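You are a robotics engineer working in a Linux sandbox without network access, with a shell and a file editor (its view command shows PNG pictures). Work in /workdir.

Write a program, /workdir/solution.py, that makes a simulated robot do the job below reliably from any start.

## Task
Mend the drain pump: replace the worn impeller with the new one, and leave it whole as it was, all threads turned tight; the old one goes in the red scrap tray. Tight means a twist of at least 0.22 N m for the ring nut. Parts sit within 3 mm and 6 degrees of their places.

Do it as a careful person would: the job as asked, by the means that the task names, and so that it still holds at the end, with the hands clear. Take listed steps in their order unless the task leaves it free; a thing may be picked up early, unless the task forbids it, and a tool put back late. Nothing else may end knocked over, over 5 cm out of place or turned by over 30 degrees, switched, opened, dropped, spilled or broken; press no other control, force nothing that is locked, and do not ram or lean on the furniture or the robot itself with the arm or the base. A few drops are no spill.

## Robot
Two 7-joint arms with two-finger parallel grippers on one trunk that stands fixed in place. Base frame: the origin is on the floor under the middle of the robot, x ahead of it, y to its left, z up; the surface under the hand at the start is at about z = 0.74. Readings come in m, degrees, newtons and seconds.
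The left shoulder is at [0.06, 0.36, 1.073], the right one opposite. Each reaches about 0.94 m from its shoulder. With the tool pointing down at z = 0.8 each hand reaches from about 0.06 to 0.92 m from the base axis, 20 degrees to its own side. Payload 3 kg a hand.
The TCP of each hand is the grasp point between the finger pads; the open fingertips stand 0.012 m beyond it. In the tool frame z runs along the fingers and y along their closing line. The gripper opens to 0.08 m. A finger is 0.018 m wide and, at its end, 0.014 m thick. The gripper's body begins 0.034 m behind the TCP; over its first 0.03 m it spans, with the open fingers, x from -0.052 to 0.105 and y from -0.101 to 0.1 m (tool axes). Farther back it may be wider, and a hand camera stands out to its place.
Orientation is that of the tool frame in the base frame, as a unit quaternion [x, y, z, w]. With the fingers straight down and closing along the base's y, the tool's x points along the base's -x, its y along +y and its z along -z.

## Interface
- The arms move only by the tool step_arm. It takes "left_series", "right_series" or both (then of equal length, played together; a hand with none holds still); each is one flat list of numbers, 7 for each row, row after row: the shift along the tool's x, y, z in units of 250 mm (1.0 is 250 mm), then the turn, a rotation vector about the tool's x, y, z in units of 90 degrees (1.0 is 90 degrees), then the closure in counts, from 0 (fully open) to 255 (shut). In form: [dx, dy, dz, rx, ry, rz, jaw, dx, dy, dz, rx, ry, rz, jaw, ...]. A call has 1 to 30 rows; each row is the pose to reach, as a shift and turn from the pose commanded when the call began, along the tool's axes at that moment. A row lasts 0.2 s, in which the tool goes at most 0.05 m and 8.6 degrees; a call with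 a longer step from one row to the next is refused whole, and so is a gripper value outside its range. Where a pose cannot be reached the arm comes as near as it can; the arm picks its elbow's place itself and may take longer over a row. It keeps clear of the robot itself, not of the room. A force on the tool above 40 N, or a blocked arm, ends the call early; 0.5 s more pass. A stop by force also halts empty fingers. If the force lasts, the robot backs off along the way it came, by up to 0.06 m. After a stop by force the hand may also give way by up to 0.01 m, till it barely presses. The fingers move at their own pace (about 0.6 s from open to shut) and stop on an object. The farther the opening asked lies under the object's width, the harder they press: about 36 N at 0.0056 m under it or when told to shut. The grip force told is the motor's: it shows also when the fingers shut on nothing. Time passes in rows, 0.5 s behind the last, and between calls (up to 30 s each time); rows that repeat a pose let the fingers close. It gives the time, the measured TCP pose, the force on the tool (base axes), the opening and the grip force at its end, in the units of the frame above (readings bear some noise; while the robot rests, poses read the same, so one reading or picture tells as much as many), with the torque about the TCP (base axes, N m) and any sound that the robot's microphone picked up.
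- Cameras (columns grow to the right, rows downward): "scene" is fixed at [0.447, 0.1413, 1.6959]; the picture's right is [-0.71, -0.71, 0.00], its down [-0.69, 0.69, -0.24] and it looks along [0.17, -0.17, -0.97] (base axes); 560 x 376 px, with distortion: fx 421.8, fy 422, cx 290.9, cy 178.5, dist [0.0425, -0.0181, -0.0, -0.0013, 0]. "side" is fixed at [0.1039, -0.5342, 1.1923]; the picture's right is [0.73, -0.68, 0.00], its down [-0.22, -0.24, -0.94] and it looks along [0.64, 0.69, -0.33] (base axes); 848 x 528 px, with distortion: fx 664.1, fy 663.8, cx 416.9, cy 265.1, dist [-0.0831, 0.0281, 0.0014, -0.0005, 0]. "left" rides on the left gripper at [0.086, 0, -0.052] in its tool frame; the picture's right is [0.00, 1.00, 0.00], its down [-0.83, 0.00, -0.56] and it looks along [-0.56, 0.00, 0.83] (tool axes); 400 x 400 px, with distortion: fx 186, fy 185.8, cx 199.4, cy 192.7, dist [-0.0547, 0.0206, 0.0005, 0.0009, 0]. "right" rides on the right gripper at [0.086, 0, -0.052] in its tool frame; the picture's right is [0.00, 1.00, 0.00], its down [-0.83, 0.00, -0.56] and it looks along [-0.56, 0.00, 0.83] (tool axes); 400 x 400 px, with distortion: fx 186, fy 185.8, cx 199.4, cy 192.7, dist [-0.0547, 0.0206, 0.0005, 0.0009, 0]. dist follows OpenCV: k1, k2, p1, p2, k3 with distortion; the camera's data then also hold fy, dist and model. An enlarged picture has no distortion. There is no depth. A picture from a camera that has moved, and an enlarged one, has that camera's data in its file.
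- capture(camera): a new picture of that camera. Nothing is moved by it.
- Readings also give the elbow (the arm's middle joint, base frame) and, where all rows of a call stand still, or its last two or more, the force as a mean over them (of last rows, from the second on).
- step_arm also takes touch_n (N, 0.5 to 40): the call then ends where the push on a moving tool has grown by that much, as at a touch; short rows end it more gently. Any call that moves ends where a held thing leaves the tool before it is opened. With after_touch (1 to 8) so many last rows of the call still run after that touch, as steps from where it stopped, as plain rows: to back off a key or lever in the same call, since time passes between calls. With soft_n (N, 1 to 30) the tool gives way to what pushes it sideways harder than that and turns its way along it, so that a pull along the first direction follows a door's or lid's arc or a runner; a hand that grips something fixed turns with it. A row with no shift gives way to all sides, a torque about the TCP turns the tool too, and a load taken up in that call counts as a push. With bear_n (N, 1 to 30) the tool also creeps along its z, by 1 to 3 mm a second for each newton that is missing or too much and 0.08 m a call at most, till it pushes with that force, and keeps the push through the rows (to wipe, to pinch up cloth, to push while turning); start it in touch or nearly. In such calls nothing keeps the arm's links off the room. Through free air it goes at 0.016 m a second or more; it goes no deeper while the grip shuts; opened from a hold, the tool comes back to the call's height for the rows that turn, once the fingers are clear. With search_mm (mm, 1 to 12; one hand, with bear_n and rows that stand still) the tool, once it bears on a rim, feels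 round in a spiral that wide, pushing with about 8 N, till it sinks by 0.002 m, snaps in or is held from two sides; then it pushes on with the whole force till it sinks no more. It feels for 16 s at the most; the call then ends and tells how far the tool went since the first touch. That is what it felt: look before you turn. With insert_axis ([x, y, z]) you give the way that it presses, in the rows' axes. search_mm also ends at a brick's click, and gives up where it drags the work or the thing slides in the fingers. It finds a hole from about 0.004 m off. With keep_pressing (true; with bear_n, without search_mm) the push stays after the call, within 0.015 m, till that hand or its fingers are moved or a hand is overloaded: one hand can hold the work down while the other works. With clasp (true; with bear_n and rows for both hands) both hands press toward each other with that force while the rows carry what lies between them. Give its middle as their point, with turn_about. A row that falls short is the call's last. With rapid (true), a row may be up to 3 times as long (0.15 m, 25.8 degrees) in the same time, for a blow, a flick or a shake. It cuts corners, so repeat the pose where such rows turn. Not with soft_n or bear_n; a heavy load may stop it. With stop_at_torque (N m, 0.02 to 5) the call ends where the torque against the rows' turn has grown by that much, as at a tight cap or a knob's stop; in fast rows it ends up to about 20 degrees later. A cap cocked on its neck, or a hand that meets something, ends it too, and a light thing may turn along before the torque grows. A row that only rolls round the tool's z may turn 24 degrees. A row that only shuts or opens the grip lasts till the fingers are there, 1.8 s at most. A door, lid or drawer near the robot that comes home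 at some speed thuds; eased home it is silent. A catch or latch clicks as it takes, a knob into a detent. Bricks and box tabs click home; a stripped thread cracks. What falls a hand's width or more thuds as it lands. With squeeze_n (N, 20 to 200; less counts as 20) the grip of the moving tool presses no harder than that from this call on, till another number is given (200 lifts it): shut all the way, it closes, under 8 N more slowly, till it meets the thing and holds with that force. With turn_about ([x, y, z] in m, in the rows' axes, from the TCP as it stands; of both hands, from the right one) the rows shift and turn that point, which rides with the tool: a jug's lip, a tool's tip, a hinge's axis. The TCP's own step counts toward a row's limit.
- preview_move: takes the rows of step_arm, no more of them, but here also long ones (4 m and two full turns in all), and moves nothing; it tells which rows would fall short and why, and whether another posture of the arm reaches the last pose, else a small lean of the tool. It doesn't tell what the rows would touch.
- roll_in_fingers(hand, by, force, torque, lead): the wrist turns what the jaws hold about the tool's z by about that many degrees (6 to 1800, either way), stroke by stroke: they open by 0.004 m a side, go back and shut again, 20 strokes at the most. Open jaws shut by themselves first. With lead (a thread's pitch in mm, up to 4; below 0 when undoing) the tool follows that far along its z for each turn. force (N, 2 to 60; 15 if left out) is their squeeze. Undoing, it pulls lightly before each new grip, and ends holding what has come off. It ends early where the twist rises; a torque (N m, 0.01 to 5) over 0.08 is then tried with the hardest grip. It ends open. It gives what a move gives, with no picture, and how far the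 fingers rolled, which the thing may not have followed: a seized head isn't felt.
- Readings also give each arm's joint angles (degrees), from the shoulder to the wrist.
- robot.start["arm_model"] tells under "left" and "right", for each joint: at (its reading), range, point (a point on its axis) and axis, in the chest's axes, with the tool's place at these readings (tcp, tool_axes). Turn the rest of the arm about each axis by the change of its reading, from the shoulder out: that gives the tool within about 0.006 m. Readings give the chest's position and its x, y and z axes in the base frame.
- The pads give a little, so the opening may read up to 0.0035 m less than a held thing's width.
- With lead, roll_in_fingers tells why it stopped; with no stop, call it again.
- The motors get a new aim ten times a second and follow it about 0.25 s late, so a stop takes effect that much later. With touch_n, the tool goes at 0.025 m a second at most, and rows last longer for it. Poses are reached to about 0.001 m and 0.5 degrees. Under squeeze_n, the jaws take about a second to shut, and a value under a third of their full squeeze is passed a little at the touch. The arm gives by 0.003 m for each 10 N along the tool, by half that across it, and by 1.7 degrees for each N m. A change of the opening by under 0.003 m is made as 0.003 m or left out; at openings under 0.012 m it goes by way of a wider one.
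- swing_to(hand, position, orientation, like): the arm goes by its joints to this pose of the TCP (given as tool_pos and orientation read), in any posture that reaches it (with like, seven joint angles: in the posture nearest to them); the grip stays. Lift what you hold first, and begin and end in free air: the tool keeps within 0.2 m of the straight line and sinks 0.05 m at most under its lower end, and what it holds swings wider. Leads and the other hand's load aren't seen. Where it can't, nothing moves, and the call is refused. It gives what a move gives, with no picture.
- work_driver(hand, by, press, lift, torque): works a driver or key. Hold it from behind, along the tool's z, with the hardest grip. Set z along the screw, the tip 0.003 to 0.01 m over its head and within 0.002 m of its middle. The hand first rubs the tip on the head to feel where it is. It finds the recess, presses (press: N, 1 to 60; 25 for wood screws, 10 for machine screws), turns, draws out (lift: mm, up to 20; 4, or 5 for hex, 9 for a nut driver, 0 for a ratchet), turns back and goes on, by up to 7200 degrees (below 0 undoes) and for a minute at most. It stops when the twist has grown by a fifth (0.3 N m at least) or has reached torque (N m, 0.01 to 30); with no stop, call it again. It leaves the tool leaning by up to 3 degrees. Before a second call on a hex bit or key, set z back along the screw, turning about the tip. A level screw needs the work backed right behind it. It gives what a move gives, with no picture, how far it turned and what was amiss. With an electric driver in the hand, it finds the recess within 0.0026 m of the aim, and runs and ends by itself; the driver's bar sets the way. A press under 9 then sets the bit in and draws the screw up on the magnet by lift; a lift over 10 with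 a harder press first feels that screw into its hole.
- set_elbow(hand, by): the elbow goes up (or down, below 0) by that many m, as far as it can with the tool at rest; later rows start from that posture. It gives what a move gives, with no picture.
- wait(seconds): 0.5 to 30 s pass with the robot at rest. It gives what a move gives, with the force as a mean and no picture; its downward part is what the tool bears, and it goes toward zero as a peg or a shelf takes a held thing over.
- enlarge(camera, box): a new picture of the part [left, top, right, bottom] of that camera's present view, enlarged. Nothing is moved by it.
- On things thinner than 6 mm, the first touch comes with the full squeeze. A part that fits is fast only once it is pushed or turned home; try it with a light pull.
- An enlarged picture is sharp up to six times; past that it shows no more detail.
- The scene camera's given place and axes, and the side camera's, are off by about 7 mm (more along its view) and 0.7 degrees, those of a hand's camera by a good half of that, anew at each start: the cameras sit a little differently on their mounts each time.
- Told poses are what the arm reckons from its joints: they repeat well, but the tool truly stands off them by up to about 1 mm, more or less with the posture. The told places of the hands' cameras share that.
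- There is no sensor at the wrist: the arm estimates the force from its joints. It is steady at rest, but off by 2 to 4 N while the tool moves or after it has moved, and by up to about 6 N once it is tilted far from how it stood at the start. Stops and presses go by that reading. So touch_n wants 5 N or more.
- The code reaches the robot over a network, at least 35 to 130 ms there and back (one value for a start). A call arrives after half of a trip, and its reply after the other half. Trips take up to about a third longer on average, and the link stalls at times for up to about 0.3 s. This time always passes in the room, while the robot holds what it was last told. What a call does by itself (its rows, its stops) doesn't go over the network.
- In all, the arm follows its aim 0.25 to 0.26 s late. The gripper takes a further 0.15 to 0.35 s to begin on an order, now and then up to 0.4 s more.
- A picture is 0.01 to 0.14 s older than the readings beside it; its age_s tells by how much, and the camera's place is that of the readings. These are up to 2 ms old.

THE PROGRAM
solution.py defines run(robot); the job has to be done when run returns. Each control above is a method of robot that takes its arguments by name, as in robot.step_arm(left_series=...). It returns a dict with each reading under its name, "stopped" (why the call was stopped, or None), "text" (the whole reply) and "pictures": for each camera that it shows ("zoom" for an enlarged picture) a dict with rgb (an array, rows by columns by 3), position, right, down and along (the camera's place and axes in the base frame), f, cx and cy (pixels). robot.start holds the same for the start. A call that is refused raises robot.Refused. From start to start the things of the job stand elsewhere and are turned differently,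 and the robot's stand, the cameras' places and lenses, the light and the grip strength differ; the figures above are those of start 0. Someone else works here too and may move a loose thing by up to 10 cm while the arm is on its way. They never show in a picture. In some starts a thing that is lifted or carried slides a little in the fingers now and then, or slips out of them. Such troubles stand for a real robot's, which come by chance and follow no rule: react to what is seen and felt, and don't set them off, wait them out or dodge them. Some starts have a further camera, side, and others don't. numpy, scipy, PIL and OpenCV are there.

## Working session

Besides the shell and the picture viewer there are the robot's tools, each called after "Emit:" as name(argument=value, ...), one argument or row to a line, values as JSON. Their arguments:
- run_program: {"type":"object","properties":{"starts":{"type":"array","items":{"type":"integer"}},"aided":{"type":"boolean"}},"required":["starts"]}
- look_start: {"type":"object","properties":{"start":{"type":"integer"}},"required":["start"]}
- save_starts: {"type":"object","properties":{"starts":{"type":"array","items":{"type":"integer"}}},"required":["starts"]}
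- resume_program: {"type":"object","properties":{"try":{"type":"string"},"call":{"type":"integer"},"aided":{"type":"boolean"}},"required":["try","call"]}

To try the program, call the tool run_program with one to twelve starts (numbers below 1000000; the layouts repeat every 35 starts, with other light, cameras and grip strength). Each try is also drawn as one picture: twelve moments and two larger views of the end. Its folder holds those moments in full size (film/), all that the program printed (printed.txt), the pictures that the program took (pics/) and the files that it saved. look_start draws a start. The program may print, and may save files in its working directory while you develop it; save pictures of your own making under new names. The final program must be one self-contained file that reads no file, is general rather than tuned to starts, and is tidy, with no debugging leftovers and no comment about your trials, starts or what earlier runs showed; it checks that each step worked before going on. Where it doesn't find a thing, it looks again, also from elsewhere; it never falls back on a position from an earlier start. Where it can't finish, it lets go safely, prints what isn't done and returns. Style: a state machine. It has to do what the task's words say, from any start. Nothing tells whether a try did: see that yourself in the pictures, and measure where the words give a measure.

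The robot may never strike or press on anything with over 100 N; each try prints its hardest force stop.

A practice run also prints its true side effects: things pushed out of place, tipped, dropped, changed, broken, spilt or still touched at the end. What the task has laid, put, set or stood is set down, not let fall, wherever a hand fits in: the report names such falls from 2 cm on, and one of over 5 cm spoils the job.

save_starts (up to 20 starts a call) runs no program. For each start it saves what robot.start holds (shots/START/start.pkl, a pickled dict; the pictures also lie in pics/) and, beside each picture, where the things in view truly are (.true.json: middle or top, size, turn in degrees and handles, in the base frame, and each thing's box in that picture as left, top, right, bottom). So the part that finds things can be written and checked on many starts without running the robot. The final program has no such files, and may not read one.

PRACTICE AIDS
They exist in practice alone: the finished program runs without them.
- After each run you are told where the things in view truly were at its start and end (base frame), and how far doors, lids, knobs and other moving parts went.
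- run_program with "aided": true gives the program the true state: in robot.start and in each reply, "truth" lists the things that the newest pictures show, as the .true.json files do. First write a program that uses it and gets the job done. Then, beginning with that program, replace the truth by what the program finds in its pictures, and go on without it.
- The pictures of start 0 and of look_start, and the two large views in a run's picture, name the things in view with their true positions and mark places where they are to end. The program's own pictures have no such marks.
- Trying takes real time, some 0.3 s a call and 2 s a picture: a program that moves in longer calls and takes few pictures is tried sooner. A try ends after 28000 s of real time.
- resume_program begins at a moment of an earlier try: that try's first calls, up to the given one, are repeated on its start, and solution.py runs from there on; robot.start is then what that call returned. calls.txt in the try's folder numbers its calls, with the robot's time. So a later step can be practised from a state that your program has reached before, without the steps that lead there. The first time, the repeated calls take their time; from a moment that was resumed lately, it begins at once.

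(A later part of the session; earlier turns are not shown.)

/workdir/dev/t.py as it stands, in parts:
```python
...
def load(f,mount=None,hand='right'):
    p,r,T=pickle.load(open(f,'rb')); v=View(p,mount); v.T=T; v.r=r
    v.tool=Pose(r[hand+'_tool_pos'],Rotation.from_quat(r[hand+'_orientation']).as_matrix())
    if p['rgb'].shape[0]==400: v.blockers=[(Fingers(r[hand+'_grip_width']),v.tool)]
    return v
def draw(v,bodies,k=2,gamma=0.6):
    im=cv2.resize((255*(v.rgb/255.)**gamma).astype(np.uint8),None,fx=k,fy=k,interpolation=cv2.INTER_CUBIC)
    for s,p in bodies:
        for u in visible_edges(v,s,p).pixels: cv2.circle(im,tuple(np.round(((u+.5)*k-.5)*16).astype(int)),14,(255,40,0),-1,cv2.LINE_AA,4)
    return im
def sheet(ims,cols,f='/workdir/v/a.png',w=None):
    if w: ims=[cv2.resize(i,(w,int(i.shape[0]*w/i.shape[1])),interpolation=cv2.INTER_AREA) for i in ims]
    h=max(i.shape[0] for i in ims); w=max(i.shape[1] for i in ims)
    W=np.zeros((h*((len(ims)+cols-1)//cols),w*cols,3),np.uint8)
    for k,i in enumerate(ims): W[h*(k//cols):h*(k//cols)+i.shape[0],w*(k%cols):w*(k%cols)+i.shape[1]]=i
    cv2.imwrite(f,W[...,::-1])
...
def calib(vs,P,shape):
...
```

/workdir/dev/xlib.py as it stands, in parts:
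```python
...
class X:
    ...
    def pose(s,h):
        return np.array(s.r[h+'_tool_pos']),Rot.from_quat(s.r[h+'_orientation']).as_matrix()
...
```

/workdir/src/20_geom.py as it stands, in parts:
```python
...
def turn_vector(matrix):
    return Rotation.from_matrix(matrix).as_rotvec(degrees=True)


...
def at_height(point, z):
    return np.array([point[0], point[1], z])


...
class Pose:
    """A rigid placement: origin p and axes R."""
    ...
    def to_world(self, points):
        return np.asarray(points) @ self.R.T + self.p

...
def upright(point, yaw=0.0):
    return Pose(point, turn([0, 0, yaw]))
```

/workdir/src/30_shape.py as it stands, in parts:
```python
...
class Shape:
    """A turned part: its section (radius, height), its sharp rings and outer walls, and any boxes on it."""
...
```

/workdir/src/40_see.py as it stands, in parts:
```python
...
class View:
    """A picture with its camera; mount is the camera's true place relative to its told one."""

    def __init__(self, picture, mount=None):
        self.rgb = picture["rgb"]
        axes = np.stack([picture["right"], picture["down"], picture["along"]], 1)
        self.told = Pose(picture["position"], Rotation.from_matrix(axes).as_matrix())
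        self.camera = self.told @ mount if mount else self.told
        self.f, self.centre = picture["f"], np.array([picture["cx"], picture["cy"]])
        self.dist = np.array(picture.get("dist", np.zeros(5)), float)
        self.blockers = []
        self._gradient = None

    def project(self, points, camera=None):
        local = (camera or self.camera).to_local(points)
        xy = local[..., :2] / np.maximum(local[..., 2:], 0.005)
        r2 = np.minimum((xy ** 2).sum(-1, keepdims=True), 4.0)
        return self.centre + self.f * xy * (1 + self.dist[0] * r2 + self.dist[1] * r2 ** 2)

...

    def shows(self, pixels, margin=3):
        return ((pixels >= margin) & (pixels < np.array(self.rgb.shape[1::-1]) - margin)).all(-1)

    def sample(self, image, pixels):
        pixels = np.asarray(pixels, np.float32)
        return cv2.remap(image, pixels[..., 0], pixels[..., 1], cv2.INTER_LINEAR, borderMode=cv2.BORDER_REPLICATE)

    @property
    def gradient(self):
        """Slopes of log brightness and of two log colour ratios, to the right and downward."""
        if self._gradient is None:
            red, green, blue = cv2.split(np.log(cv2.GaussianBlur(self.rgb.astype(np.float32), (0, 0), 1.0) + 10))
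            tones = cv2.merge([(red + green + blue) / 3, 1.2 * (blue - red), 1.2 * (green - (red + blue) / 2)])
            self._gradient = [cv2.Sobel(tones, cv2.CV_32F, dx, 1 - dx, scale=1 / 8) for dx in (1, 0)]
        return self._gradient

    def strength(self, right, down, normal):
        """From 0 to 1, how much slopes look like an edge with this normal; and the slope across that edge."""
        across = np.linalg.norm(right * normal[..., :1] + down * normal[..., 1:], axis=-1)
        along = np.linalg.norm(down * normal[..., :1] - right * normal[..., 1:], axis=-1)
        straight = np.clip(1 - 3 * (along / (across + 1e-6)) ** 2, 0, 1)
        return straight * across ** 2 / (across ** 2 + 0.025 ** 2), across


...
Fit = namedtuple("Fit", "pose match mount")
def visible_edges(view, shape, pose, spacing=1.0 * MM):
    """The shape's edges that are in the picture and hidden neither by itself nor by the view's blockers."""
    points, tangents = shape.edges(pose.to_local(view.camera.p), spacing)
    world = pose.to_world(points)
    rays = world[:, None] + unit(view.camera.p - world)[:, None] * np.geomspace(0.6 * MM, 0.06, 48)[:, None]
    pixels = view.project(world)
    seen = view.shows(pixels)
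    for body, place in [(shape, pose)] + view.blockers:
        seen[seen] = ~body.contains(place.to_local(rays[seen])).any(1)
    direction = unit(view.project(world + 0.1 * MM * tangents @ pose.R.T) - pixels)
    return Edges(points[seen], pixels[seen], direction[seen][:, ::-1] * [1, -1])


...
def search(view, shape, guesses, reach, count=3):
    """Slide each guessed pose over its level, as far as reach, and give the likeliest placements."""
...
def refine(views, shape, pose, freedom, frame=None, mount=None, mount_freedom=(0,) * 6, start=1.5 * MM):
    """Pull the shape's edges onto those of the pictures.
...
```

View /workdir/v/a.png

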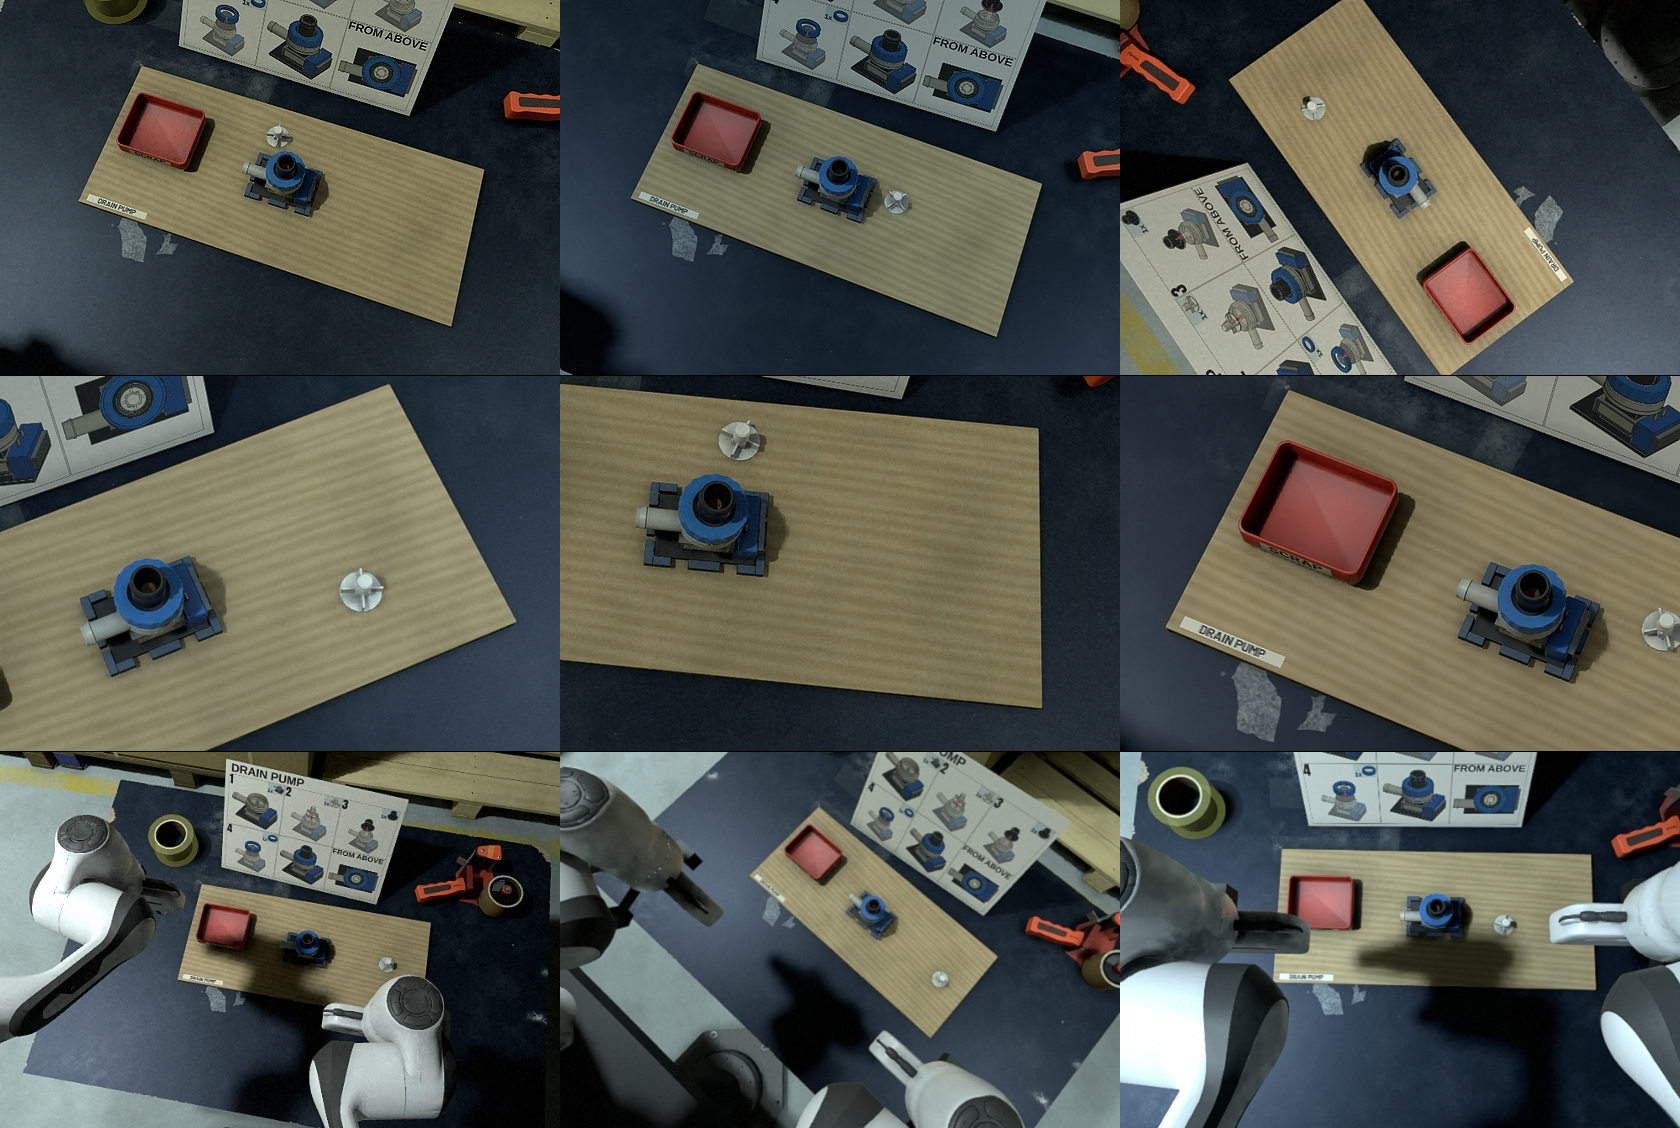

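```bash
cd /workdir; cat > src/35_parts.py <<'E'


# ---------------------------------------------------------------- the parts

PUMP = Shape(
    section=[(0, -25), (29, -25), (29.2, -7.8), (29.2, 6.4), (28.6, 7.2), (17.8, 7.2), (17.8, 4), (14, 4), (14, 27),
             (15, 27.2), (14, 33.2), (13, 34.1), (11, 34.1), (11, 4), (0, 4)],
    rings=[(29, -24.4), (29.2, -7.8), (28.6, 7.3), (26.4, 7.3), (17.8, 7.1), (14, 4), (15, 27.2), (14, 33.2),
           (13, 34.1), (11, 34.1)],
    walls=[(29.2, -7, 29.2, 6), (14, 4, 14, 27)])
HOUSING = Shape(
    section=[(0, -25), (29, -25), (29, -12), (28.4, -11.2), (25.5, -11.2), (25.5, -1), (24.5, 0), (22, 0),
             (22, -21), (0, -21)],
    rings=[(29, -24.4), (28.4, -11.2), (24.5, 0), (22, 0)],
    walls=[(29, -24, 29, -12)])
NUT_SHAPE = Shape(
    section=[(26.4, 0), (29.2, 0), (29.2, 14.2), (28.6, 15), (17.8, 15), (17.8, 11.8), (26.4, 11.8)],
    rings=[(29.2, 0), (26.4, 0), (28.6, 15.1), (26.4, 15.1), (17.8, 14.9), (17.8, 11.8)],
    walls=[(29.2, 1, 29.2, 14)])
COVER_SHAPE = Shape(
    section=[(11, 0), (21.5, 0), (21.5, 6), (25, 6), (25, 10), (14, 10), (14, 33), (15, 33.2), (14, 39.2),
             (13, 40.1), (11, 40.1)],
    rings=[(21.5, 0), (25, 6), (25, 10), (14, 10), (15, 33.2), (14, 39.2), (13, 40.1), (11, 40.1)],
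    walls=[(14, 10, 14, 33)])
IMPELLER_SHAPE = Shape(
    section=[(0, 0), (19, 0), (19, 2), (6, 2), (6, 15), (7, 15), (7, 30.7), (5.7, 32), (0, 32)],
    rings=[(19, 0), (19, 2), (7, 15), (7, 30.7), (5.7, 32)],
    walls=[(7, 15, 7, 30.7)],
    boxes=[((-6.2, -6.2, 2), (6.2, 6.2, 15)), ((6.2, -1, 2), (18, 1, 12)), ((-18, -1, 2), (-6.2, 1, 12)),
           ((-1, 6.2, 2), (1, 18, 12)), ((-1, -18, 2), (1, -6.2, 12))])
E
cat > dev/c2.py <<'E'
exec(open('/workdir/dev/t.py').read())
vs=[load(f'/workdir/runs/004_start0/a{k}.pkl') for k in range(4)]
P=at_height(vs[0].T['ring nut']['centre'],0.820)
f=calib(vs,P,PUMP); M=f.mount; print(f.pose.p,f.match,M.p*1e3,turn_vector(M.R)); P=f.pose.p
ims=[]
def fit(file,shape,g,free,yaws=(0,),held=False,block=()):
    v=load('/workdir/runs/'+file+'.pkl',M); v.blockers+=list(block)
    if held: g=v.tool.p+g
    c=search(v,shape,[upright(g,y) for y in yaws],0.008,1)[0]
    f=refine([v],shape,c,free,frame=Pose(c.to_world(shape.middle)))
    print(file,(f.pose.p-g)*1e3,'yaw %.1f tilt %.1f m %.2f'%(f.pose.yaw,f.pose.tilt,f.match)); ims.append(draw(v,[(shape,f.pose)])); return v,f
XY=[.003,.003,0,0,0,0]; A=[.003,.003,.003,3,3,0]
v=load('/workdir/runs/006_start0/b2.pkl'); fit('006_start0/b2',NUT_SHAPE,at_height(v.T['ring nut']['centre'],P[2]-.066),XY)
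fit('006_start0/b0',NUT_SHAPE,np.array([0,0,-.014]),A,held=True)
fit('006_start0/b3',COVER_SHAPE,P-[0,0,.006],XY,block=[(HOUSING,Pose(P))])
v=load('/workdir/runs/006_start0/b12.pkl'); fit('006_start0/b12',COVER_SHAPE,at_height(v.T['pump cover']['centre'],P[2]-.066),XY)
fit('006_start0/b5',COVER_SHAPE,np.array([0,0,-.028]),A,held=True)
fit('007_start0/b10',HOUSING,P,XY)
fit('006_start0/b9',IMPELLER_SHAPE,np.array([0,0,-.0335]),[.003,.003,.003,3,3,8],held=True)
v=load('/workdir/runs/007_start0/n1.pkl'); fit('007_start0/n1',IMPELLER_SHAPE,at_height(v.T['new impeller']['centre'],P[2]-.066),[.003,.003,0,0,0,8],range(0,90,10)); print(v.T['new impeller'])
sheet(ims,4,w=560)
E
python3 dev/c2.py
```

```text
[ 0.6545 -0.0012  0.8265] 0.5280555786825794 [-0.5252 -0.6072  2.1021] [-0.6624 -0.1721 -0.1589]
006_start0/b2 [ 0.0799 -0.8665  0.    ] yaw 0.0 tilt 0.0 m 0.54
006_start0/b0 [ 0.7886 -1.695   4.8207] yaw 0.0 tilt 3.1 m 0.43
006_start0/b3 [ 0.3208 -0.6523  0.    ] yaw 0.0 tilt 0.0 m 0.53
006_start0/b12 [ 0.258  -1.2132  0.    ] yaw 0.0 tilt 0.0 m 0.62
006_start0/b5 [ 4.3315 -1.0325  2.1702] yaw 0.0 tilt 1.1 m 0.25
007_start0/b10 [0.1422 0.2629 0.    ] yaw 0.0 tilt 0.0 m 0.61
006_start0/b9 [ 0.4106 -1.7104  6.6434] yaw 0.6 tilt 1.3 m 0.61
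007_start0/n1 [-2.877   0.7023  0.    ] yaw 31.2 tilt 0.0 m 0.61
{'name': 'new impeller', 'centre': [0.611, -0.11, 0.77], 'size': [0.038, 0.038, 0.032], 'yaw': 31.0, 'tilt': 0, 'foot_top_z': [0.754, 0.786]}
```

View /workdir/v/a.png

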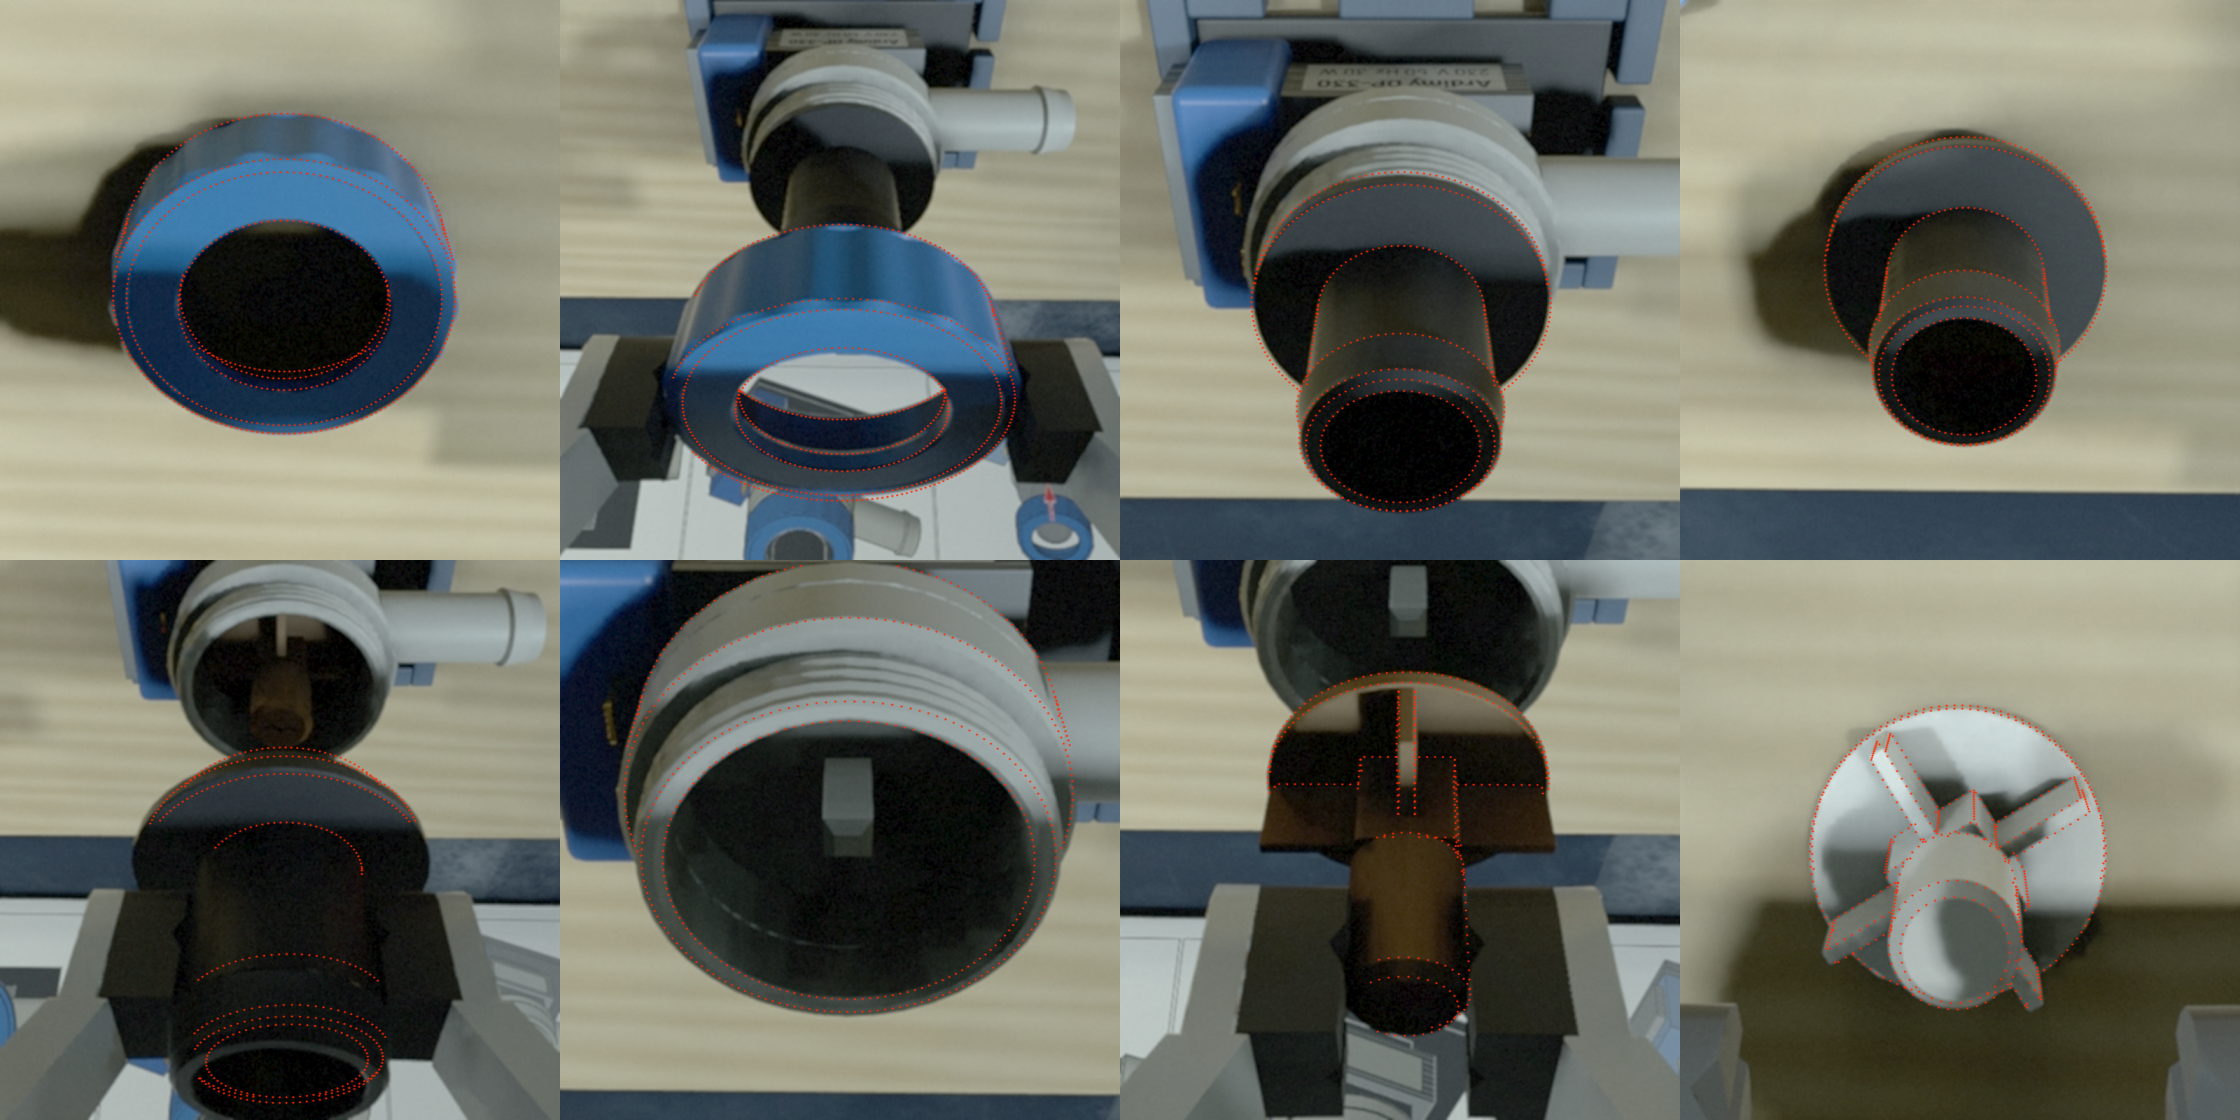

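```bash
cd /workdir; cat > dev/c3.py <<'E'
exec(open('/workdir/dev/t.py').read())
import json
R={}
def tone(c): 
    l=np.log(np.asarray(c,float)+4); return np.array([l.mean(-1),l[...,0]-l[...,2],l[...,0]-l[...,1]]).T
for s in range(35):
    st=pickle.load(open(f'/workdir/shots/{s}/start.pkl','rb'))
    T={t['name']:t for t in json.load(open(glob.glob(f'/workdir/shots/{s}/pics/*scene.true.json')[0]))['things']}
    for cam in('scene',):
        v=View(st['pictures'][cam]); P=at_height(T['ring nut']['centre'],.754)
        def col(pts): return tone(v.sample(v.rgb,v.project(np.array(pts))[None])[0])
        g=np.array([(x,y,0) for x in np.arange(-.1,.1,.01) for y in np.arange(-.27,.27,.01)])
        c=col(P+g); w=np.median(c[(c[:,1]>.15)&(c[:,2]<.4)],0); R.setdefault('wood',[]).append(w)
        g=np.array([(x,y,0) for x in np.arange(-.02,.02,.01) for y in np.arange(-.02,.02,.01)])
        R.setdefault('tray',[]).append(np.median(col(np.array(T['red scrap tray']['centre'])+g),0))
        R.setdefault('table',[]).append(np.median(col(P+[.1,.36,0]+g),0))
for k,v in R.items(): v=np.array(v); print(k,np.percentile(v,[0,10,50,90,100],axis=0).T.round(2).tolist())
for d in sorted(glob.glob('/workdir/runs/011_*')):
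    v=load(d+'/n0.pkl'); c=tone(v.rgb.reshape(-1,3)); print(np.median(c,0).round(2),end=' ')
E
python3 dev/c3.py; grep -h -i -o "stopped[^\n]*" runs/0{06,07,08,09,10}_start0/printed.txt | head -5; cat runs/010_start0/printed.txt | cut -c1-260 | tail -25
```

```text
wood [[4.53, 4.65, 4.76, 4.88, 4.94], [0.18, 0.24, 0.33, 0.41, 0.43], [0.0, 0.01, 0.05, 0.09, 0.1]]
tray [[2.58, 4.43, 4.61, 4.86, 4.92], [-0.04, 0.47, 0.59, 0.73, 0.82], [-0.12, 0.45, 0.53, 0.62, 0.68]]
table [[3.57, 3.61, 3.83, 4.15, 4.57], [-0.72, -0.58, -0.41, -0.12, 0.04], [-0.38, -0.32, -0.23, -0.12, -0.05]]
[4.73 0.34 0.06] [4.59 0.3  0.03] [4.58 0.33 0.06] [4.83 0.28 0.03] [4.74 0.33 0.06] [4.85 0.33 0.05] [4.79 0.41 0.11] [ 4.92  0.21 -0.01] [4.91 0.3  0.06] [4.78 0.37 0.11] stopped i
stopped i
stopped i
stopped i
stopped i
undo p [0.6548, 0.0005, 0.827] yaw -7.8 F [-2.5, 2.1, -1.4] T [-0.02, 0.0, -0.38] w 0.058 36.3  
undo p [0.6556, 0.0003, 0.8271] yaw -5.2 F [1.7, 2.2, 0.1] T [0.02, 0.08, -0.47] w 0.058 36.7  
undo p [0.6553, 0.0003, 0.8271] yaw -2.3 F [-2.0, 4.0, -0.1] T [-0.49, -0.09, -0.85] w 0.058 35.9  
undo p [0.6554, 0.0004, 0.827] yaw 1.3 F [-0.1, 2.1, -1.2] T [0.01, 0.06, -0.32] w 0.058 35.7  
undo p [0.655, 0.0003, 0.8271] yaw 3.8 F [1.7, 2.9, -0.1] T [-0.35, 0.07, -0.8] w 0.058 35.7  
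undo p [0.6556, 0.0004, 0.827] yaw 6.8 F [1.7, 2.4, -1.8] T [0.33, 0.39, -0.55] w 0.058 36.7  
undo p [0.6556, 0.0004, 0.827] yaw 9.8 F [-1.3, 3.7, -0.8] T [0.12, 0.2, -0.48] w 0.058 35.7  
undo p [0.6553, 0.0003, 0.827] yaw 13.0 F [-0.5, 0.7, -0.9] T [-0.37, 0.02, -0.57] w 0.058 35.8  
undo p [0.6553, 0.0004, 0.827] yaw 16.1 F [0.1, 2.0, -0.9] T [-0.56, 0.15, -0.67] w 0.058 36.2  
open p [0.6553, 0.0003, 0.8269] yaw 17.1 F [-1.5, 1.5, -2.3] T [-0.27, 0.06, -0.02] w 0.08 0.2  
pose p [0.5258, -0.0803, 1.081] yaw 46.9 F [-0.6, -0.1, -1.3] T [-0.14, -0.02, -0.03] w 0.08 0.1  
pose p [0.526, -0.0805, 1.0797] yaw 136.8 F [-1.4, 2.7, -0.5] T [-0.37, -0.05, -0.03] w 0.08 0.0  
pose p [0.5265, -0.0804, 1.0802] yaw -132.6 F [-1.6, 1.2, -1.2] T [-0.17, -0.15, -0.05] w 0.08 0.0  
dict_keys(['pump cover', 'ring nut', 'worn impeller', 'pump scrap', 'drain pump body', 'drain pump board', 'red scrap tray', 'drain pump leaflet'])
lean p [0.5606, -0.3, 0.8708] yaw -160.1 F [1.5, -0.7, -0.2] T [0.0, 0.02, 0.2] w 0.0 27.2  
touch 60 p [0.5617, -0.3008, 0.8242] yaw -159.4 F [-0.1, -0.4, -1.6] T [-0.13, -0.08, 0.19] w 0.0 28.0  
lean p [0.5612, -0.3015, 0.8293] yaw -159.4 F [-0.1, -0.4, 0.0] T [-0.06, 0.05, 0.17] w 0.0 27.7  
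touch 70 p [0.5622, -0.3027, 0.8214] yaw -158.9 F [-2.1, 0.4, -0.2] T [-0.2, -0.13, 0.05] w 0.0 28.5  
lean p [0.47, -0.2996, 0.8694] yaw 110.1 F [-0.9, 1.6, 0.0] T [-0.3, -0.02, -0.05] w 0.0 27.8  
touch -20 p [0.4702, -0.2997, 0.7546] yaw 110.2 F [-0.3, -0.9, 1.5] T [-0.3, -0.27, -0.11] w 0.0062 0.0 stopped in row 25 (right hand): the force on the tool passed its limit at 40 N (the readings are from after the stop); the command ['stops so far: 1, the ha
lean p [0.4708, -0.2992, 0.8703] yaw 109.5 F [-1.3, 3.0, -1.1] T [-0.31, -0.07, 0.08] w 0.0 0.1  ['stops so far: 1, the hardest at 40 N']
touch -35 p [0.4707, -0.3, 0.7551] yaw 109.6 F [-2.3, 1.0, -1.9] T [-0.24, -0.14, -0.1] w 0.0 0.0 stopped in row 26 (right hand): the force on the tool changed by as much as was asked; the commanded pose now lies on the row's li ['stops so far: 1, the hardest 
```

```bash
cd /workdir; cat > src/10_head.py <<'E'
"""Mend the drain pump: swap the worn impeller for the new one and close the pump tight.

The overhead camera finds the board and what lies on it.  A hand camera, calibrated on the
pump, places each part by fitting its edges: on the board, in the fingers and on the pump.
A state machine takes the pump apart, builds it up again and checks every step.

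Lengths are in metres and angles in degrees; only the tables of shapes are in millimetres.
"""
import itertools
from collections import Counter, namedtuple
from functools import lru_cache

import cv2
import numpy as np
from scipy import ndimage
from scipy.spatial.transform import Rotation

MM = 0.001
UP = np.array([0.0, 0.0, 1.0])


class Trouble(Exception):
    """A step did not work; the text tells what was seen or felt."""
E
cat > src/20_geom.py <<'E'


# ---------------------------------------------------------------- geometry

def turn(vector):
    """Rotation matrix of a rotation vector."""
    return cv2.Rodrigues(np.radians(np.asarray(vector, float)))[0]


def turn_vector(matrix):
    return Rotation.from_matrix(matrix).as_rotvec(degrees=True)


def unit(vectors):
    return vectors / (np.linalg.norm(vectors, axis=-1, keepdims=True) + 1e-12)


def heading(degrees):
    return np.array([np.cos(np.radians(degrees)), np.sin(np.radians(degrees)), 0.0])


def bearing(vector):
    return np.degrees(np.arctan2(vector[1], vector[0]))


def wrap(angle, period=360.0):
    return (angle + period / 2) % period - period / 2


def at_height(point, z):
    return np.array([point[0], point[1], z])


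def flat_distance(a, b):
    return float(np.hypot(a[0] - b[0], a[1] - b[1]))


class Pose:
    """A rigid placement: origin p and axes R."""

    def __init__(self, p, R=None):
        self.p = np.array(p, float)
        self.R = np.eye(3) if R is None else np.array(R, float)

    def __matmul__(self, other):
        return Pose(self.p + self.R @ other.p, self.R @ other.R)

    def inverse(self):
        return Pose(-self.R.T @ self.p, self.R.T)

    def to_world(self, points):
        return np.asarray(points) @ self.R.T + self.p

    def to_local(self, points):
        return (np.asarray(points) - self.p) @ self.R

    def shifted(self, shift):
        return Pose(self.p + shift, self.R)

    def raised(self, height):
        return self.shifted(height * UP)

    def turned(self, vector, pivot):
        rotation = turn(vector)
        return Pose(pivot + rotation @ (self.p - pivot), rotation @ self.R)

    def gap(self, other):
        """Distance and angle to another pose."""
        return np.linalg.norm(other.p - self.p), np.linalg.norm(turn_vector(self.R.T @ other.R))

    @property
    def tilt(self):
        return np.degrees(np.arccos(np.clip(self.R[2, 2], -1, 1)))

    @property
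    def yaw(self):
        return bearing(self.R[:, 0])


def upright(point, yaw=0.0):
    return Pose(point, turn([0, 0, yaw]))
E
cat > src/30_shape.py <<'E'


# ---------------------------------------------------------------- shapes

class Shape:
    """A turned part: its section (radius, height), its sharp rings and outer walls, and any boxes on it."""

    CELL = 0.2 * MM

    def __init__(self, section, rings, walls, boxes=()):
        section = np.array(section, float) * MM
        self.rings = np.array(rings, float) * MM
        self.walls = np.array(walls, float) * MM
        self.boxes = np.array(boxes, float).reshape(-1, 2, 3) * MM
        self.radius, self.bottom, self.top = section[:, 0].max(), section[:, 1].min(), section[:, 1].max()
        self.middle = (self.bottom + self.top) / 2 * UP
        self.size = np.hypot(self.radius, (self.top - self.bottom) / 2)
        self.hull = np.array([radius * heading(angle) + z * UP for radius, z in cv2.convexHull(
            section.astype(np.float32))[:, 0] for angle in range(0, 360, 15)])
        cells = np.round((section - [0, self.bottom]) / self.CELL).astype(np.int32) + [0, 2]
        cells[section[:, 0] == 0, 0] = -5
        filled = np.zeros((cells[:, 1].max() + 3, cells[:, 0].max() + 3), np.uint8)
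        self.filled = cv2.erode(cv2.fillPoly(filled, [cells], 1), np.ones((5, 5), np.uint8)) > 0

    def contains(self, points):
        column = (np.hypot(points[..., 0], points[..., 1]) / self.CELL + 0.5).astype(int)
        row = ((points[..., 2] - self.bottom) / self.CELL + 2.5).astype(int)
        inside = self.filled[row.clip(0, self.filled.shape[0] - 1), column.clip(0, self.filled.shape[1] - 1)]
        for low, high in self.boxes:
            inside = inside | ((points > low + 0.3 * MM) & (points < high - 0.3 * MM)).all(-1)
        return inside

    def edges(self, eye, spacing):
        """Points and tangents of the edges that an eye may see, all in the part's own axes."""
        points, tangents, lines = [], [], []
        for radius, z in self.rings:
            angle = np.linspace(0, 2 * np.pi, max(8, int(2 * np.pi * radius / spacing)), endpoint=False)
            cos, sin = np.cos(angle), np.sin(angle)
            points.append(np.stack([radius * cos, radius * sin, np.full_like(cos, z)], 1))
            tangents.append(np.stack([-sin, cos, 0 * cos], 1))
        for radius, low, high in self.walls:
            graze = radius / max(np.hypot(eye[0], eye[1]), 1e-6)
            for side in (-1, 1) if graze < 1 else ():
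                out = radius * heading(bearing(eye) + side * np.degrees(np.arccos(graze)))
                lines.append((out + low * UP, out + high * UP))
        for box in self.boxes:
            corners = np.array(list(itertools.product(*box.T)))
            lines += [(corners[i], corners[i | bit]) for bit in (1, 2, 4) for i in range(8) if not i & bit]
        for a, b in lines:
            count = int(np.linalg.norm(b - a) / spacing)
            if count > 2:
                points.append(a + (b - a) * ((np.arange(count) + 0.5) / count)[:, None])
                tangents.append(np.tile(unit(b - a), (count, 1)))
        return np.concatenate(points), np.concatenate(tangents)

    def resting(self, axes, point):
        """The pose with these axes in which the shape lies on the level of a point, its middle over it."""
        lowest = (self.hull @ axes[2]).min()
        return Pose(at_height(point - axes @ self.middle, point[2] - lowest), axes)


class Stack:
    """Shapes on a common axis, each at its height, seen as one."""

    middle, size = 5 * MM * UP, 42 * MM

    def __init__(self, layers):
        self.layers = layers

    def contains(self, points):
        return np.any([shape.contains(points - z * UP) for shape, z in self.layers], 0)

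    def edges(self, eye, spacing):
        found = [(*shape.edges(eye - z * UP, spacing), z) for shape, z in self.layers]
        return np.concatenate([points + z * UP for points, _, z in found]), np.concatenate([f[1] for f in found])


class Fingers:
    """The two fingers at a given opening, in the tool's axes, as something that hides edges."""

    def __init__(self, width):
        self.half = width / 2

    def contains(self, points):
        out = np.abs(points[..., 1]) - self.half
        bulge = np.clip(-points[..., 2] - 0.007, 0, 0.016)
        return (np.abs(points[..., 0]) < 0.011) & (points[..., 2] < 0.013) & (out > -0.0005) & (out < 0.016 + bulge)
E
cat > src/35_parts.py <<'E'


# ---------------------------------------------------------------- the parts

TABLE_Z = 0.74
BOARD_THICKNESS, BOARD_SIZE = 0.014, (0.26, 0.6)
TRAY_FLOOR, TRAY_RIM, TRAY_SIZE = 0.004, 0.03, (0.1, 0.12)
PUMP_HEIGHT = 0.066                 # the housing's rim over the board; heights on the pump count from that rim
PITCH, THREAD = 2.5 * MM, 7.5 * MM  # the ring nut's rise in one turn, and from tight to free

HOUSING = Shape(
    section=[(0, -25), (29, -25), (29, -12), (28.4, -11.2), (25.5, -11.2), (25.5, -1), (24.5, 0), (22, 0),
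             (22, -21), (0, -21)],
    rings=[(29, -24.4), (28.4, -11.2), (24.5, 0), (22, 0)],
    walls=[(29, -24, -12)])
RING = Shape(
    section=[(26.4, 0), (29.2, 0), (29.2, 14.2), (28.6, 15), (17.8, 15), (17.8, 11.8), (26.4, 11.8)],
    rings=[(29.2, 0), (26.4, 0), (28.6, 15.1), (26.4, 15.1), (17.8, 14.9), (17.8, 11.8)],
    walls=[(29.2, 1, 14)])
SPOUTED_LID = Shape(
    section=[(11, 0), (21.5, 0), (21.5, 6), (25, 6), (25, 10), (14, 10), (14, 33), (15, 33.2), (14, 39.2),
             (13, 40.1), (11, 40.1)],
    rings=[(21.5, 0), (25, 6), (25, 10), (14, 10), (15, 33.2), (14, 39.2), (13, 40.1), (11, 40.1)],
    walls=[(14, 10, 33)])
IMPELLER = Shape(
    section=[(0, 0), (19, 0), (19, 2), (6, 2), (6, 15), (7, 15), (7, 30.7), (5.7, 32), (0, 32)],
    rings=[(19, 0), (19, 2), (7, 15), (7, 30.7), (5.7, 32)],
    walls=[(7, 15, 30.7)],
    boxes=[((-6.2, -6.2, 2), (6.2, 6.2, 15)), ((6.2, -1, 2), (18, 1, 12)), ((-18, -1, 2), (-6.2, 1, 12)),
           ((-1, 6.2, 2), (1, 18, 12)), ((-1, -18, 2), (1, -6.2, 12))])

# seat: height of its foot on the pump; hold: height of the grip over its foot; width: the grip's reading on it;
# opening: of the jaws on the way to it; lying: its tilts at rest other than upright;
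# looks: a test of shade, warmth and redness, each relative to the board's wood.
Part = namedtuple("Part", "name shape seat hold width opening lying looks")
NUT = Part("ring nut", RING, -0.0078, 0.016, 0.058, 0.08, (90, 180),
           lambda shade, warmth, redness: warmth < -0.9)
COVER = Part("cover", SPOUTED_LID, -0.006, 0.028, 0.0273, 0.055, (111, 180),
             lambda shade, warmth, redness: (shade < -1.0) & (warmth < -0.15))
WORN = Part("worn impeller", IMPELLER, -0.02, 0.034, 0.013, 0.036, (113,),
            lambda shade, warmth, redness: (redness > 0.12) & (shade < -0.2))
NEW = WORN._replace(name="new impeller",
                    looks=lambda shade, warmth, redness: (shade > -0.45) & (warmth < -0.17))
E
python3 - <<'E'
s=open('/workdir/src/40_see.py').read()
s=s.replace('''    def sample(self, image, pixels):''','''    def sees(self, points, bodies=()):
        """Which points are in the picture and hidden neither by the blockers nor by these bodies."""
        rays = points[:, None] + unit(self.camera.p - points)[:, None] * self.RAY[:, None]
        seen = self.shows(self.project(points))
        for body, place in [*bodies, *self.blockers]:
            seen[seen] = ~body.contains(place.to_local(rays[seen])).any(1)
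        return seen

    def sample(self, image, pixels):''')
s=s.replace('''relative to its told one."""

''','''relative to its told one."""

    RAY = np.geomspace(0.6 * MM, 0.09, 52)

''')
s=s.replace('''    rays = world[:, None] + unit(view.camera.p - world)[:, None] * np.geomspace(0.6 * MM, 0.06, 48)[:, None]
    pixels = view.project(world)
    seen = view.shows(pixels)
    for body, place in [(shape, pose)] + view.blockers:
        seen[seen] = ~body.contains(place.to_local(rays[seen])).any(1)
''','''    pixels, seen = view.project(world), view.sees(world, [(shape, pose)])
''')
s=s.replace('''        self._gradient = None

    def project''','''        self.maps = {}

    def project''')
s=s.replace('''    @property
    def gradient(self):
        """Slopes of log brightness and of two log colour ratios, to the right and downward."""
        if self._gradient is None:
            red, green, blue = cv2.split(np.log(cv2.GaussianBlur(self.rgb.astype(np.float32), (0, 0), 1.0) + 10))
            tones = cv2.merge([(red + green + blue) / 3, 1.2 * (blue - red), 1.2 * (green - (red + blue) / 2)])
            self._gradient = [cv2.Sobel(tones, cv2.CV_32F, dx, 1 - dx, scale=1 / 8) for dx in (1, 0)]
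        return self._gradient
''','''    @cached_property
    def tones(self):
        """Shade, warmth and redness: the logarithms of brightness, of red over blue and of red over green."""
        red, green, blue = cv2.split(np.log(cv2.GaussianBlur(self.rgb.astype(np.float32), (0, 0), 1.0) + 8))
        return cv2.merge([(red + green + blue) / 3, red - blue, red - green])

    @cached_property
    def gradient(self):
        """Slopes of the tones, to the right and downward."""
        return [cv2.Sobel(self.tones, cv2.CV_32F, dx, 1 - dx, scale=1 / 8) for dx in (1, 0)]
''')
s=s.replace('''        self.blockers = []
        self.maps = {}
''','''        self.blockers = []
''')
s=s.rstrip()+'''


def best_fit(view, shape, guesses, reach, freedom, axes=None):
    """Search about the guesses, refine the likeliest placements and give the one that matches best."""
    fits = [refine([view], shape, pose, freedom, Pose(pose.to_world(shape.middle), axes))
            for pose in search(view, shape, guesses, reach)]
    return max(fits, key=lambda fit: fit.match, default=Fit(guesses[0], 0.0, None))


def calibrate(views, shape, guess):
    """From views all round a shape: its pose, and the true place of the hand camera on its mount."""
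    places = [best_fit(view, shape, [guess], 0.025, (3 * MM,) * 3 + (0,) * 3).pose.p for view in views]
    equations = [np.hstack([np.eye(3), -view.told.R]) for view in views] + [[[0, 0, 0.5, 0, 0, 0]]]
    targets = np.concatenate(places + [[0.5 * guess.p[2]]])
    first = np.linalg.lstsq(np.concatenate(equations), targets, rcond=None)[0]
    return refine(views, shape, Pose(first[:3], guess.R), (3 * MM, 3 * MM, 1 * MM, 0, 0, 0),
                  mount=Pose(first[3:]), mount_freedom=(3 * MM,) * 3 + (0.4,) * 3)


def level_map(view, centre, half, cell):
    """The points of a square grid on the level of centre, their tones, and which of them the view sees."""
    steps = np.arange(-half, half + cell / 2, cell)
    points = centre + np.stack(np.meshgrid(steps, steps, [0.0], indexing="ij"), -1)[:, :, 0]
    pixels = view.project(points)
    seen = view.sees(points.reshape(-1, 3)).reshape(points.shape[:2]) if view.blockers else view.shows(pixels)
    return points, view.sample(view.tones, pixels), seen


def is_wood(tones):
    return (tones[..., 1] > 0.09) & (tones[..., 2] < 0.22)


def is_red(tones):
    return tones[..., 2] > 0.27


def find_rectangle(view, test, size, centre, half, cell):
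    """The rectangle of a size that best covers the tones which pass a test, and the share of it that does so."""
    points, tones, seen = level_map(view, centre, half, cell)
    votes = np.where(test(tones), 1, -1).astype(np.float32) * seen
    middle = (len(votes) - 1) / 2
    window = (int(size[1] / cell) | 1, int(size[0] / cell) | 1)
    best = (-np.inf, None)
    for yaw in np.arange(-90, 90, 1.5):
        turned = cv2.warpAffine(votes, cv2.getRotationMatrix2D((middle, middle), -yaw, 1), votes.shape)
        cover = cv2.GaussianBlur(cv2.blur(turned, window, borderType=cv2.BORDER_CONSTANT), (0, 0), 1.5)
        if cover.max() > best[0]:
            offset = (np.array(np.unravel_index(cover.argmax(), cover.shape)) - middle) * cell
            best = (cover.max(), upright(centre, yaw) @ Pose([*offset, 0]))
    return best[1], best[0]
'''
open('/workdir/src/40_see.py','w').write(s)
h=open('/workdir/src/10_head.py').read().replace('import lru_cache','import cached_property, lru_cache'); open('/workdir/src/10_head.py','w').write(h)
E
cat > dev/c1.py <<'E'
exec(open('/workdir/dev/t.py').read())
PUMP=Stack([(HOUSING,0),(COVER.shape,COVER.seat),(NUT.shape,NUT.seat)])
M={}
for d in sorted(glob.glob('/workdir/runs/011_*')):
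    out=d[-8:]
    for sub in ([0,1,2,3,4,5],[1,2,3,5],[0,1,2,3,5]):
        vs=[load(f'{d}/p{k}.pkl') for k in sub]
        P=at_height(vs[0].T['ring nut']['centre'],0.820); t=time.time()
        f=calibrate(vs,PUMP,Pose(P+[.008,-.01,0]))
        out+=' | %s %.2f %s %s'%(((f.pose.p-P)*1e3).round(1),f.match,(f.mount.p*1e3).round(1),turn_vector(f.mount.R).round(1))
    print(out,'%.1fs'%(time.time()-t))
    v=load(d+'/sc0.pkl'); t=time.time()
    b,c=find_rectangle(v,is_wood,BOARD_SIZE,np.array([.7,0,.754]),.55,.005); T=v.T['red scrap tray']['centre']
    tr,c2=find_rectangle(v,is_red,TRAY_SIZE,b.p+[0,0,.02],.36,.003)
    pf=best_fit(v,PUMP,[b.raised(PUMP_HEIGHT)],.04,(.003,.003,0,0,0,0))
    print('    board',((b.p-P)*1e3).round()[:2],b.yaw,'%.2f'%c,'tray',((tr.p-T)*1e3).round()[:2],'%.1f %.2f'%(tr.yaw,c2),'pump',((pf.pose.p-P)*1e3).round()[:2],'%.2f %.1fs'%(pf.match,time.time()-t))
E
python3 dev/c1.py
```

```text
1_start1 | [ 0.4 -0.7 -0.3] 0.68 [ 1.6 -5.6 -5.2] [-0.8 -0.5  0.4] | [ 0.4 -0.7 -0.3] 0.68 [ 1.2 -5.6 -5.1] [-0.9 -0.4  0.3] | [ 0.4 -0.7 -0.4] 0.68 [ 1.5 -5.6 -5.1] [-0.8 -0.5  0.4] 1.9s
    board [10. -5.] 0.0 0.60 tray [ 8. -4.] 0.0 0.95 pump [ 8. -1.] 0.46 0.4s
_start13 | [-0.4 -0.7 -0.5] 0.72 [ 2.  -5.3 -0.1] [-0.  -0.1  0.4] | [-0.3 -0.6 -0.5] 0.72 [ 1.6 -5.  -0. ] [0.1 0.1 0.4] | [-0.3 -0.7 -0.5] 0.72 [ 2.2 -5.3 -0. ] [-0.  -0.1  0.5] 1.8s
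    board [-5.  5.] 0.0 0.59 tray [-4.  6.] 0.0 0.95 pump [-4.  6.] 0.46 0.3s
_start16 | [0.7 0.2 0.3] 0.67 [0.9 1.6 0. ] [ 0.5 -0.3 -0.2] | [0.5 0.2 0.6] 0.73 [ 0.5  0.4 -0.3] [-0.1 -0.1 -0.2] | [0.6 0.2 0.4] 0.67 [ 1.   1.9 -0.2] [ 0.6 -0.3 -0.1] 1.8s
    board [  5. -15.] 0.0 0.65 tray [  6. -14.] 0.0 0.91 pump [  2. -14.] 0.45 0.4s
_start19 | [ 0.3 -1.  -1. ] 0.70 [-0.8  0.   0.9] [-0.5 -0.6 -0. ] | [ 0.2 -1.  -0.9] 0.70 [-1.1 -0.1  0.9] [-0.5 -0.5 -0.1] | [ 0.2 -1.  -0.9] 0.70 [-0.7  0.   0.8] [-0.5 -0.6 -0. ] 1.7s
    board [20. -5.] 0.0 0.64 tray [24. -1.] 0.0 0.96 pump [21. -4.] 0.46 0.3s
_start24 | [ 0.1  0.6 -0.4] 0.72 [ 1.6 -2.4 -2.3] [-0.3 -0.2  0.5] | [ 0.1  0.5 -0.3] 0.72 [ 1.  -2.6 -2.3] [-0.4  0.   0.4] | [ 0.1  0.5 -0.3] 0.72 [ 1.5 -2.4 -2.3] [-0.3 -0.2  0.5] 1.7s
    board [-5.  5.] 0.0 0.61 tray [-4. -0.] 0.0 0.94 pump [-5.  3.] 0.42 0.4s
_start26 | [ 0.5 -0.1 -0.4] 0.62 [ 2.7 -0.8 -3.7] [-0.5 -0.  -0.4] | [ 0.4 -0.2 -0.1] 0.61 [ 2.9 -1.  -3.8] [-0.7 -0.1 -0.3] | [ 0.5 -0.1 -0.2] 0.61 [ 2.8 -0.6 -3.8] [-0.5 -0.1 -0.4] 1.7s
    board [ -5. -15.] 0.0 0.60 tray [-10. -20.] 0.0 0.90 pump [ -5. -14.] 0.50 0.3s
_start29 | [0.4 0.4 0.2] 0.61 [ 0.6 -2.  -0.9] [-0.  -0.1 -0.2] | [0.4 0.3 0.3] 0.61 [ 0.4 -2.5 -0.8] [-0.3 -0.  -0.3] | [0.4 0.4 0.2] 0.60 [ 0.5 -1.9 -0.8] [ 0.  -0.  -0.2] 1.8s
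    board [0. 5.] 0.0 0.62 tray [-2.  6.] 0.0 0.93 pump [1. 5.] 0.43 0.3s
1_start3 | [-0.1 -0.4 -0.2] 0.68 [-2.4 -1.   2. ] [-0.5 -0.2  0.9] | [-0.1 -0.4 -0.1] 0.67 [-2.6 -1.2  2. ] [-0.6 -0.2  0.8] | [-0.1 -0.4 -0.2] 0.68 [-2.6 -1.   2. ] [-0.5 -0.2  0.8] 1.8s
    board [-10.   0.] 0.0 0.59 tray [-9.  1.] 0.0 0.94 pump [-12.   2.] 0.45 0.3s
1_start6 | [-0.3  0.6  0.5] 0.72 [-0.2  2.1  2.6] [-0.  -0.3  0.5] | [-0.4  0.6  0.8] 0.72 [-0.1  1.9  2.4] [-0.1 -0.3  0.5] | [-0.4  0.6  0.7] 0.72 [-0.2  2.3  2.4] [ 0.  -0.3  0.5] 1.9s
    board [-0. -5.] 0.0 0.59 tray [ 1. -4.] 0.0 0.90 pump [ 1. -2.] 0.41 0.4s
1_start8 | [-1.1 -0.3 -0.2] 0.70 [-1.3  3.  -1.1] [-0.5 -0.1  0.3] | [-1.  -0.2 -0.4] 0.71 [-1.2  2.8 -0.9] [-0.6 -0.1  0.4] | [-1.  -0.2 -0.4] 0.72 [-1.2  2.9 -0.9] [-0.5 -0.1  0.4] 2.0s
    board [ 0. 10.] 0.0 0.60 tray [ 4. 11.] 0.0 0.95 pump [ 2. 12.] 0.41 0.4s
```

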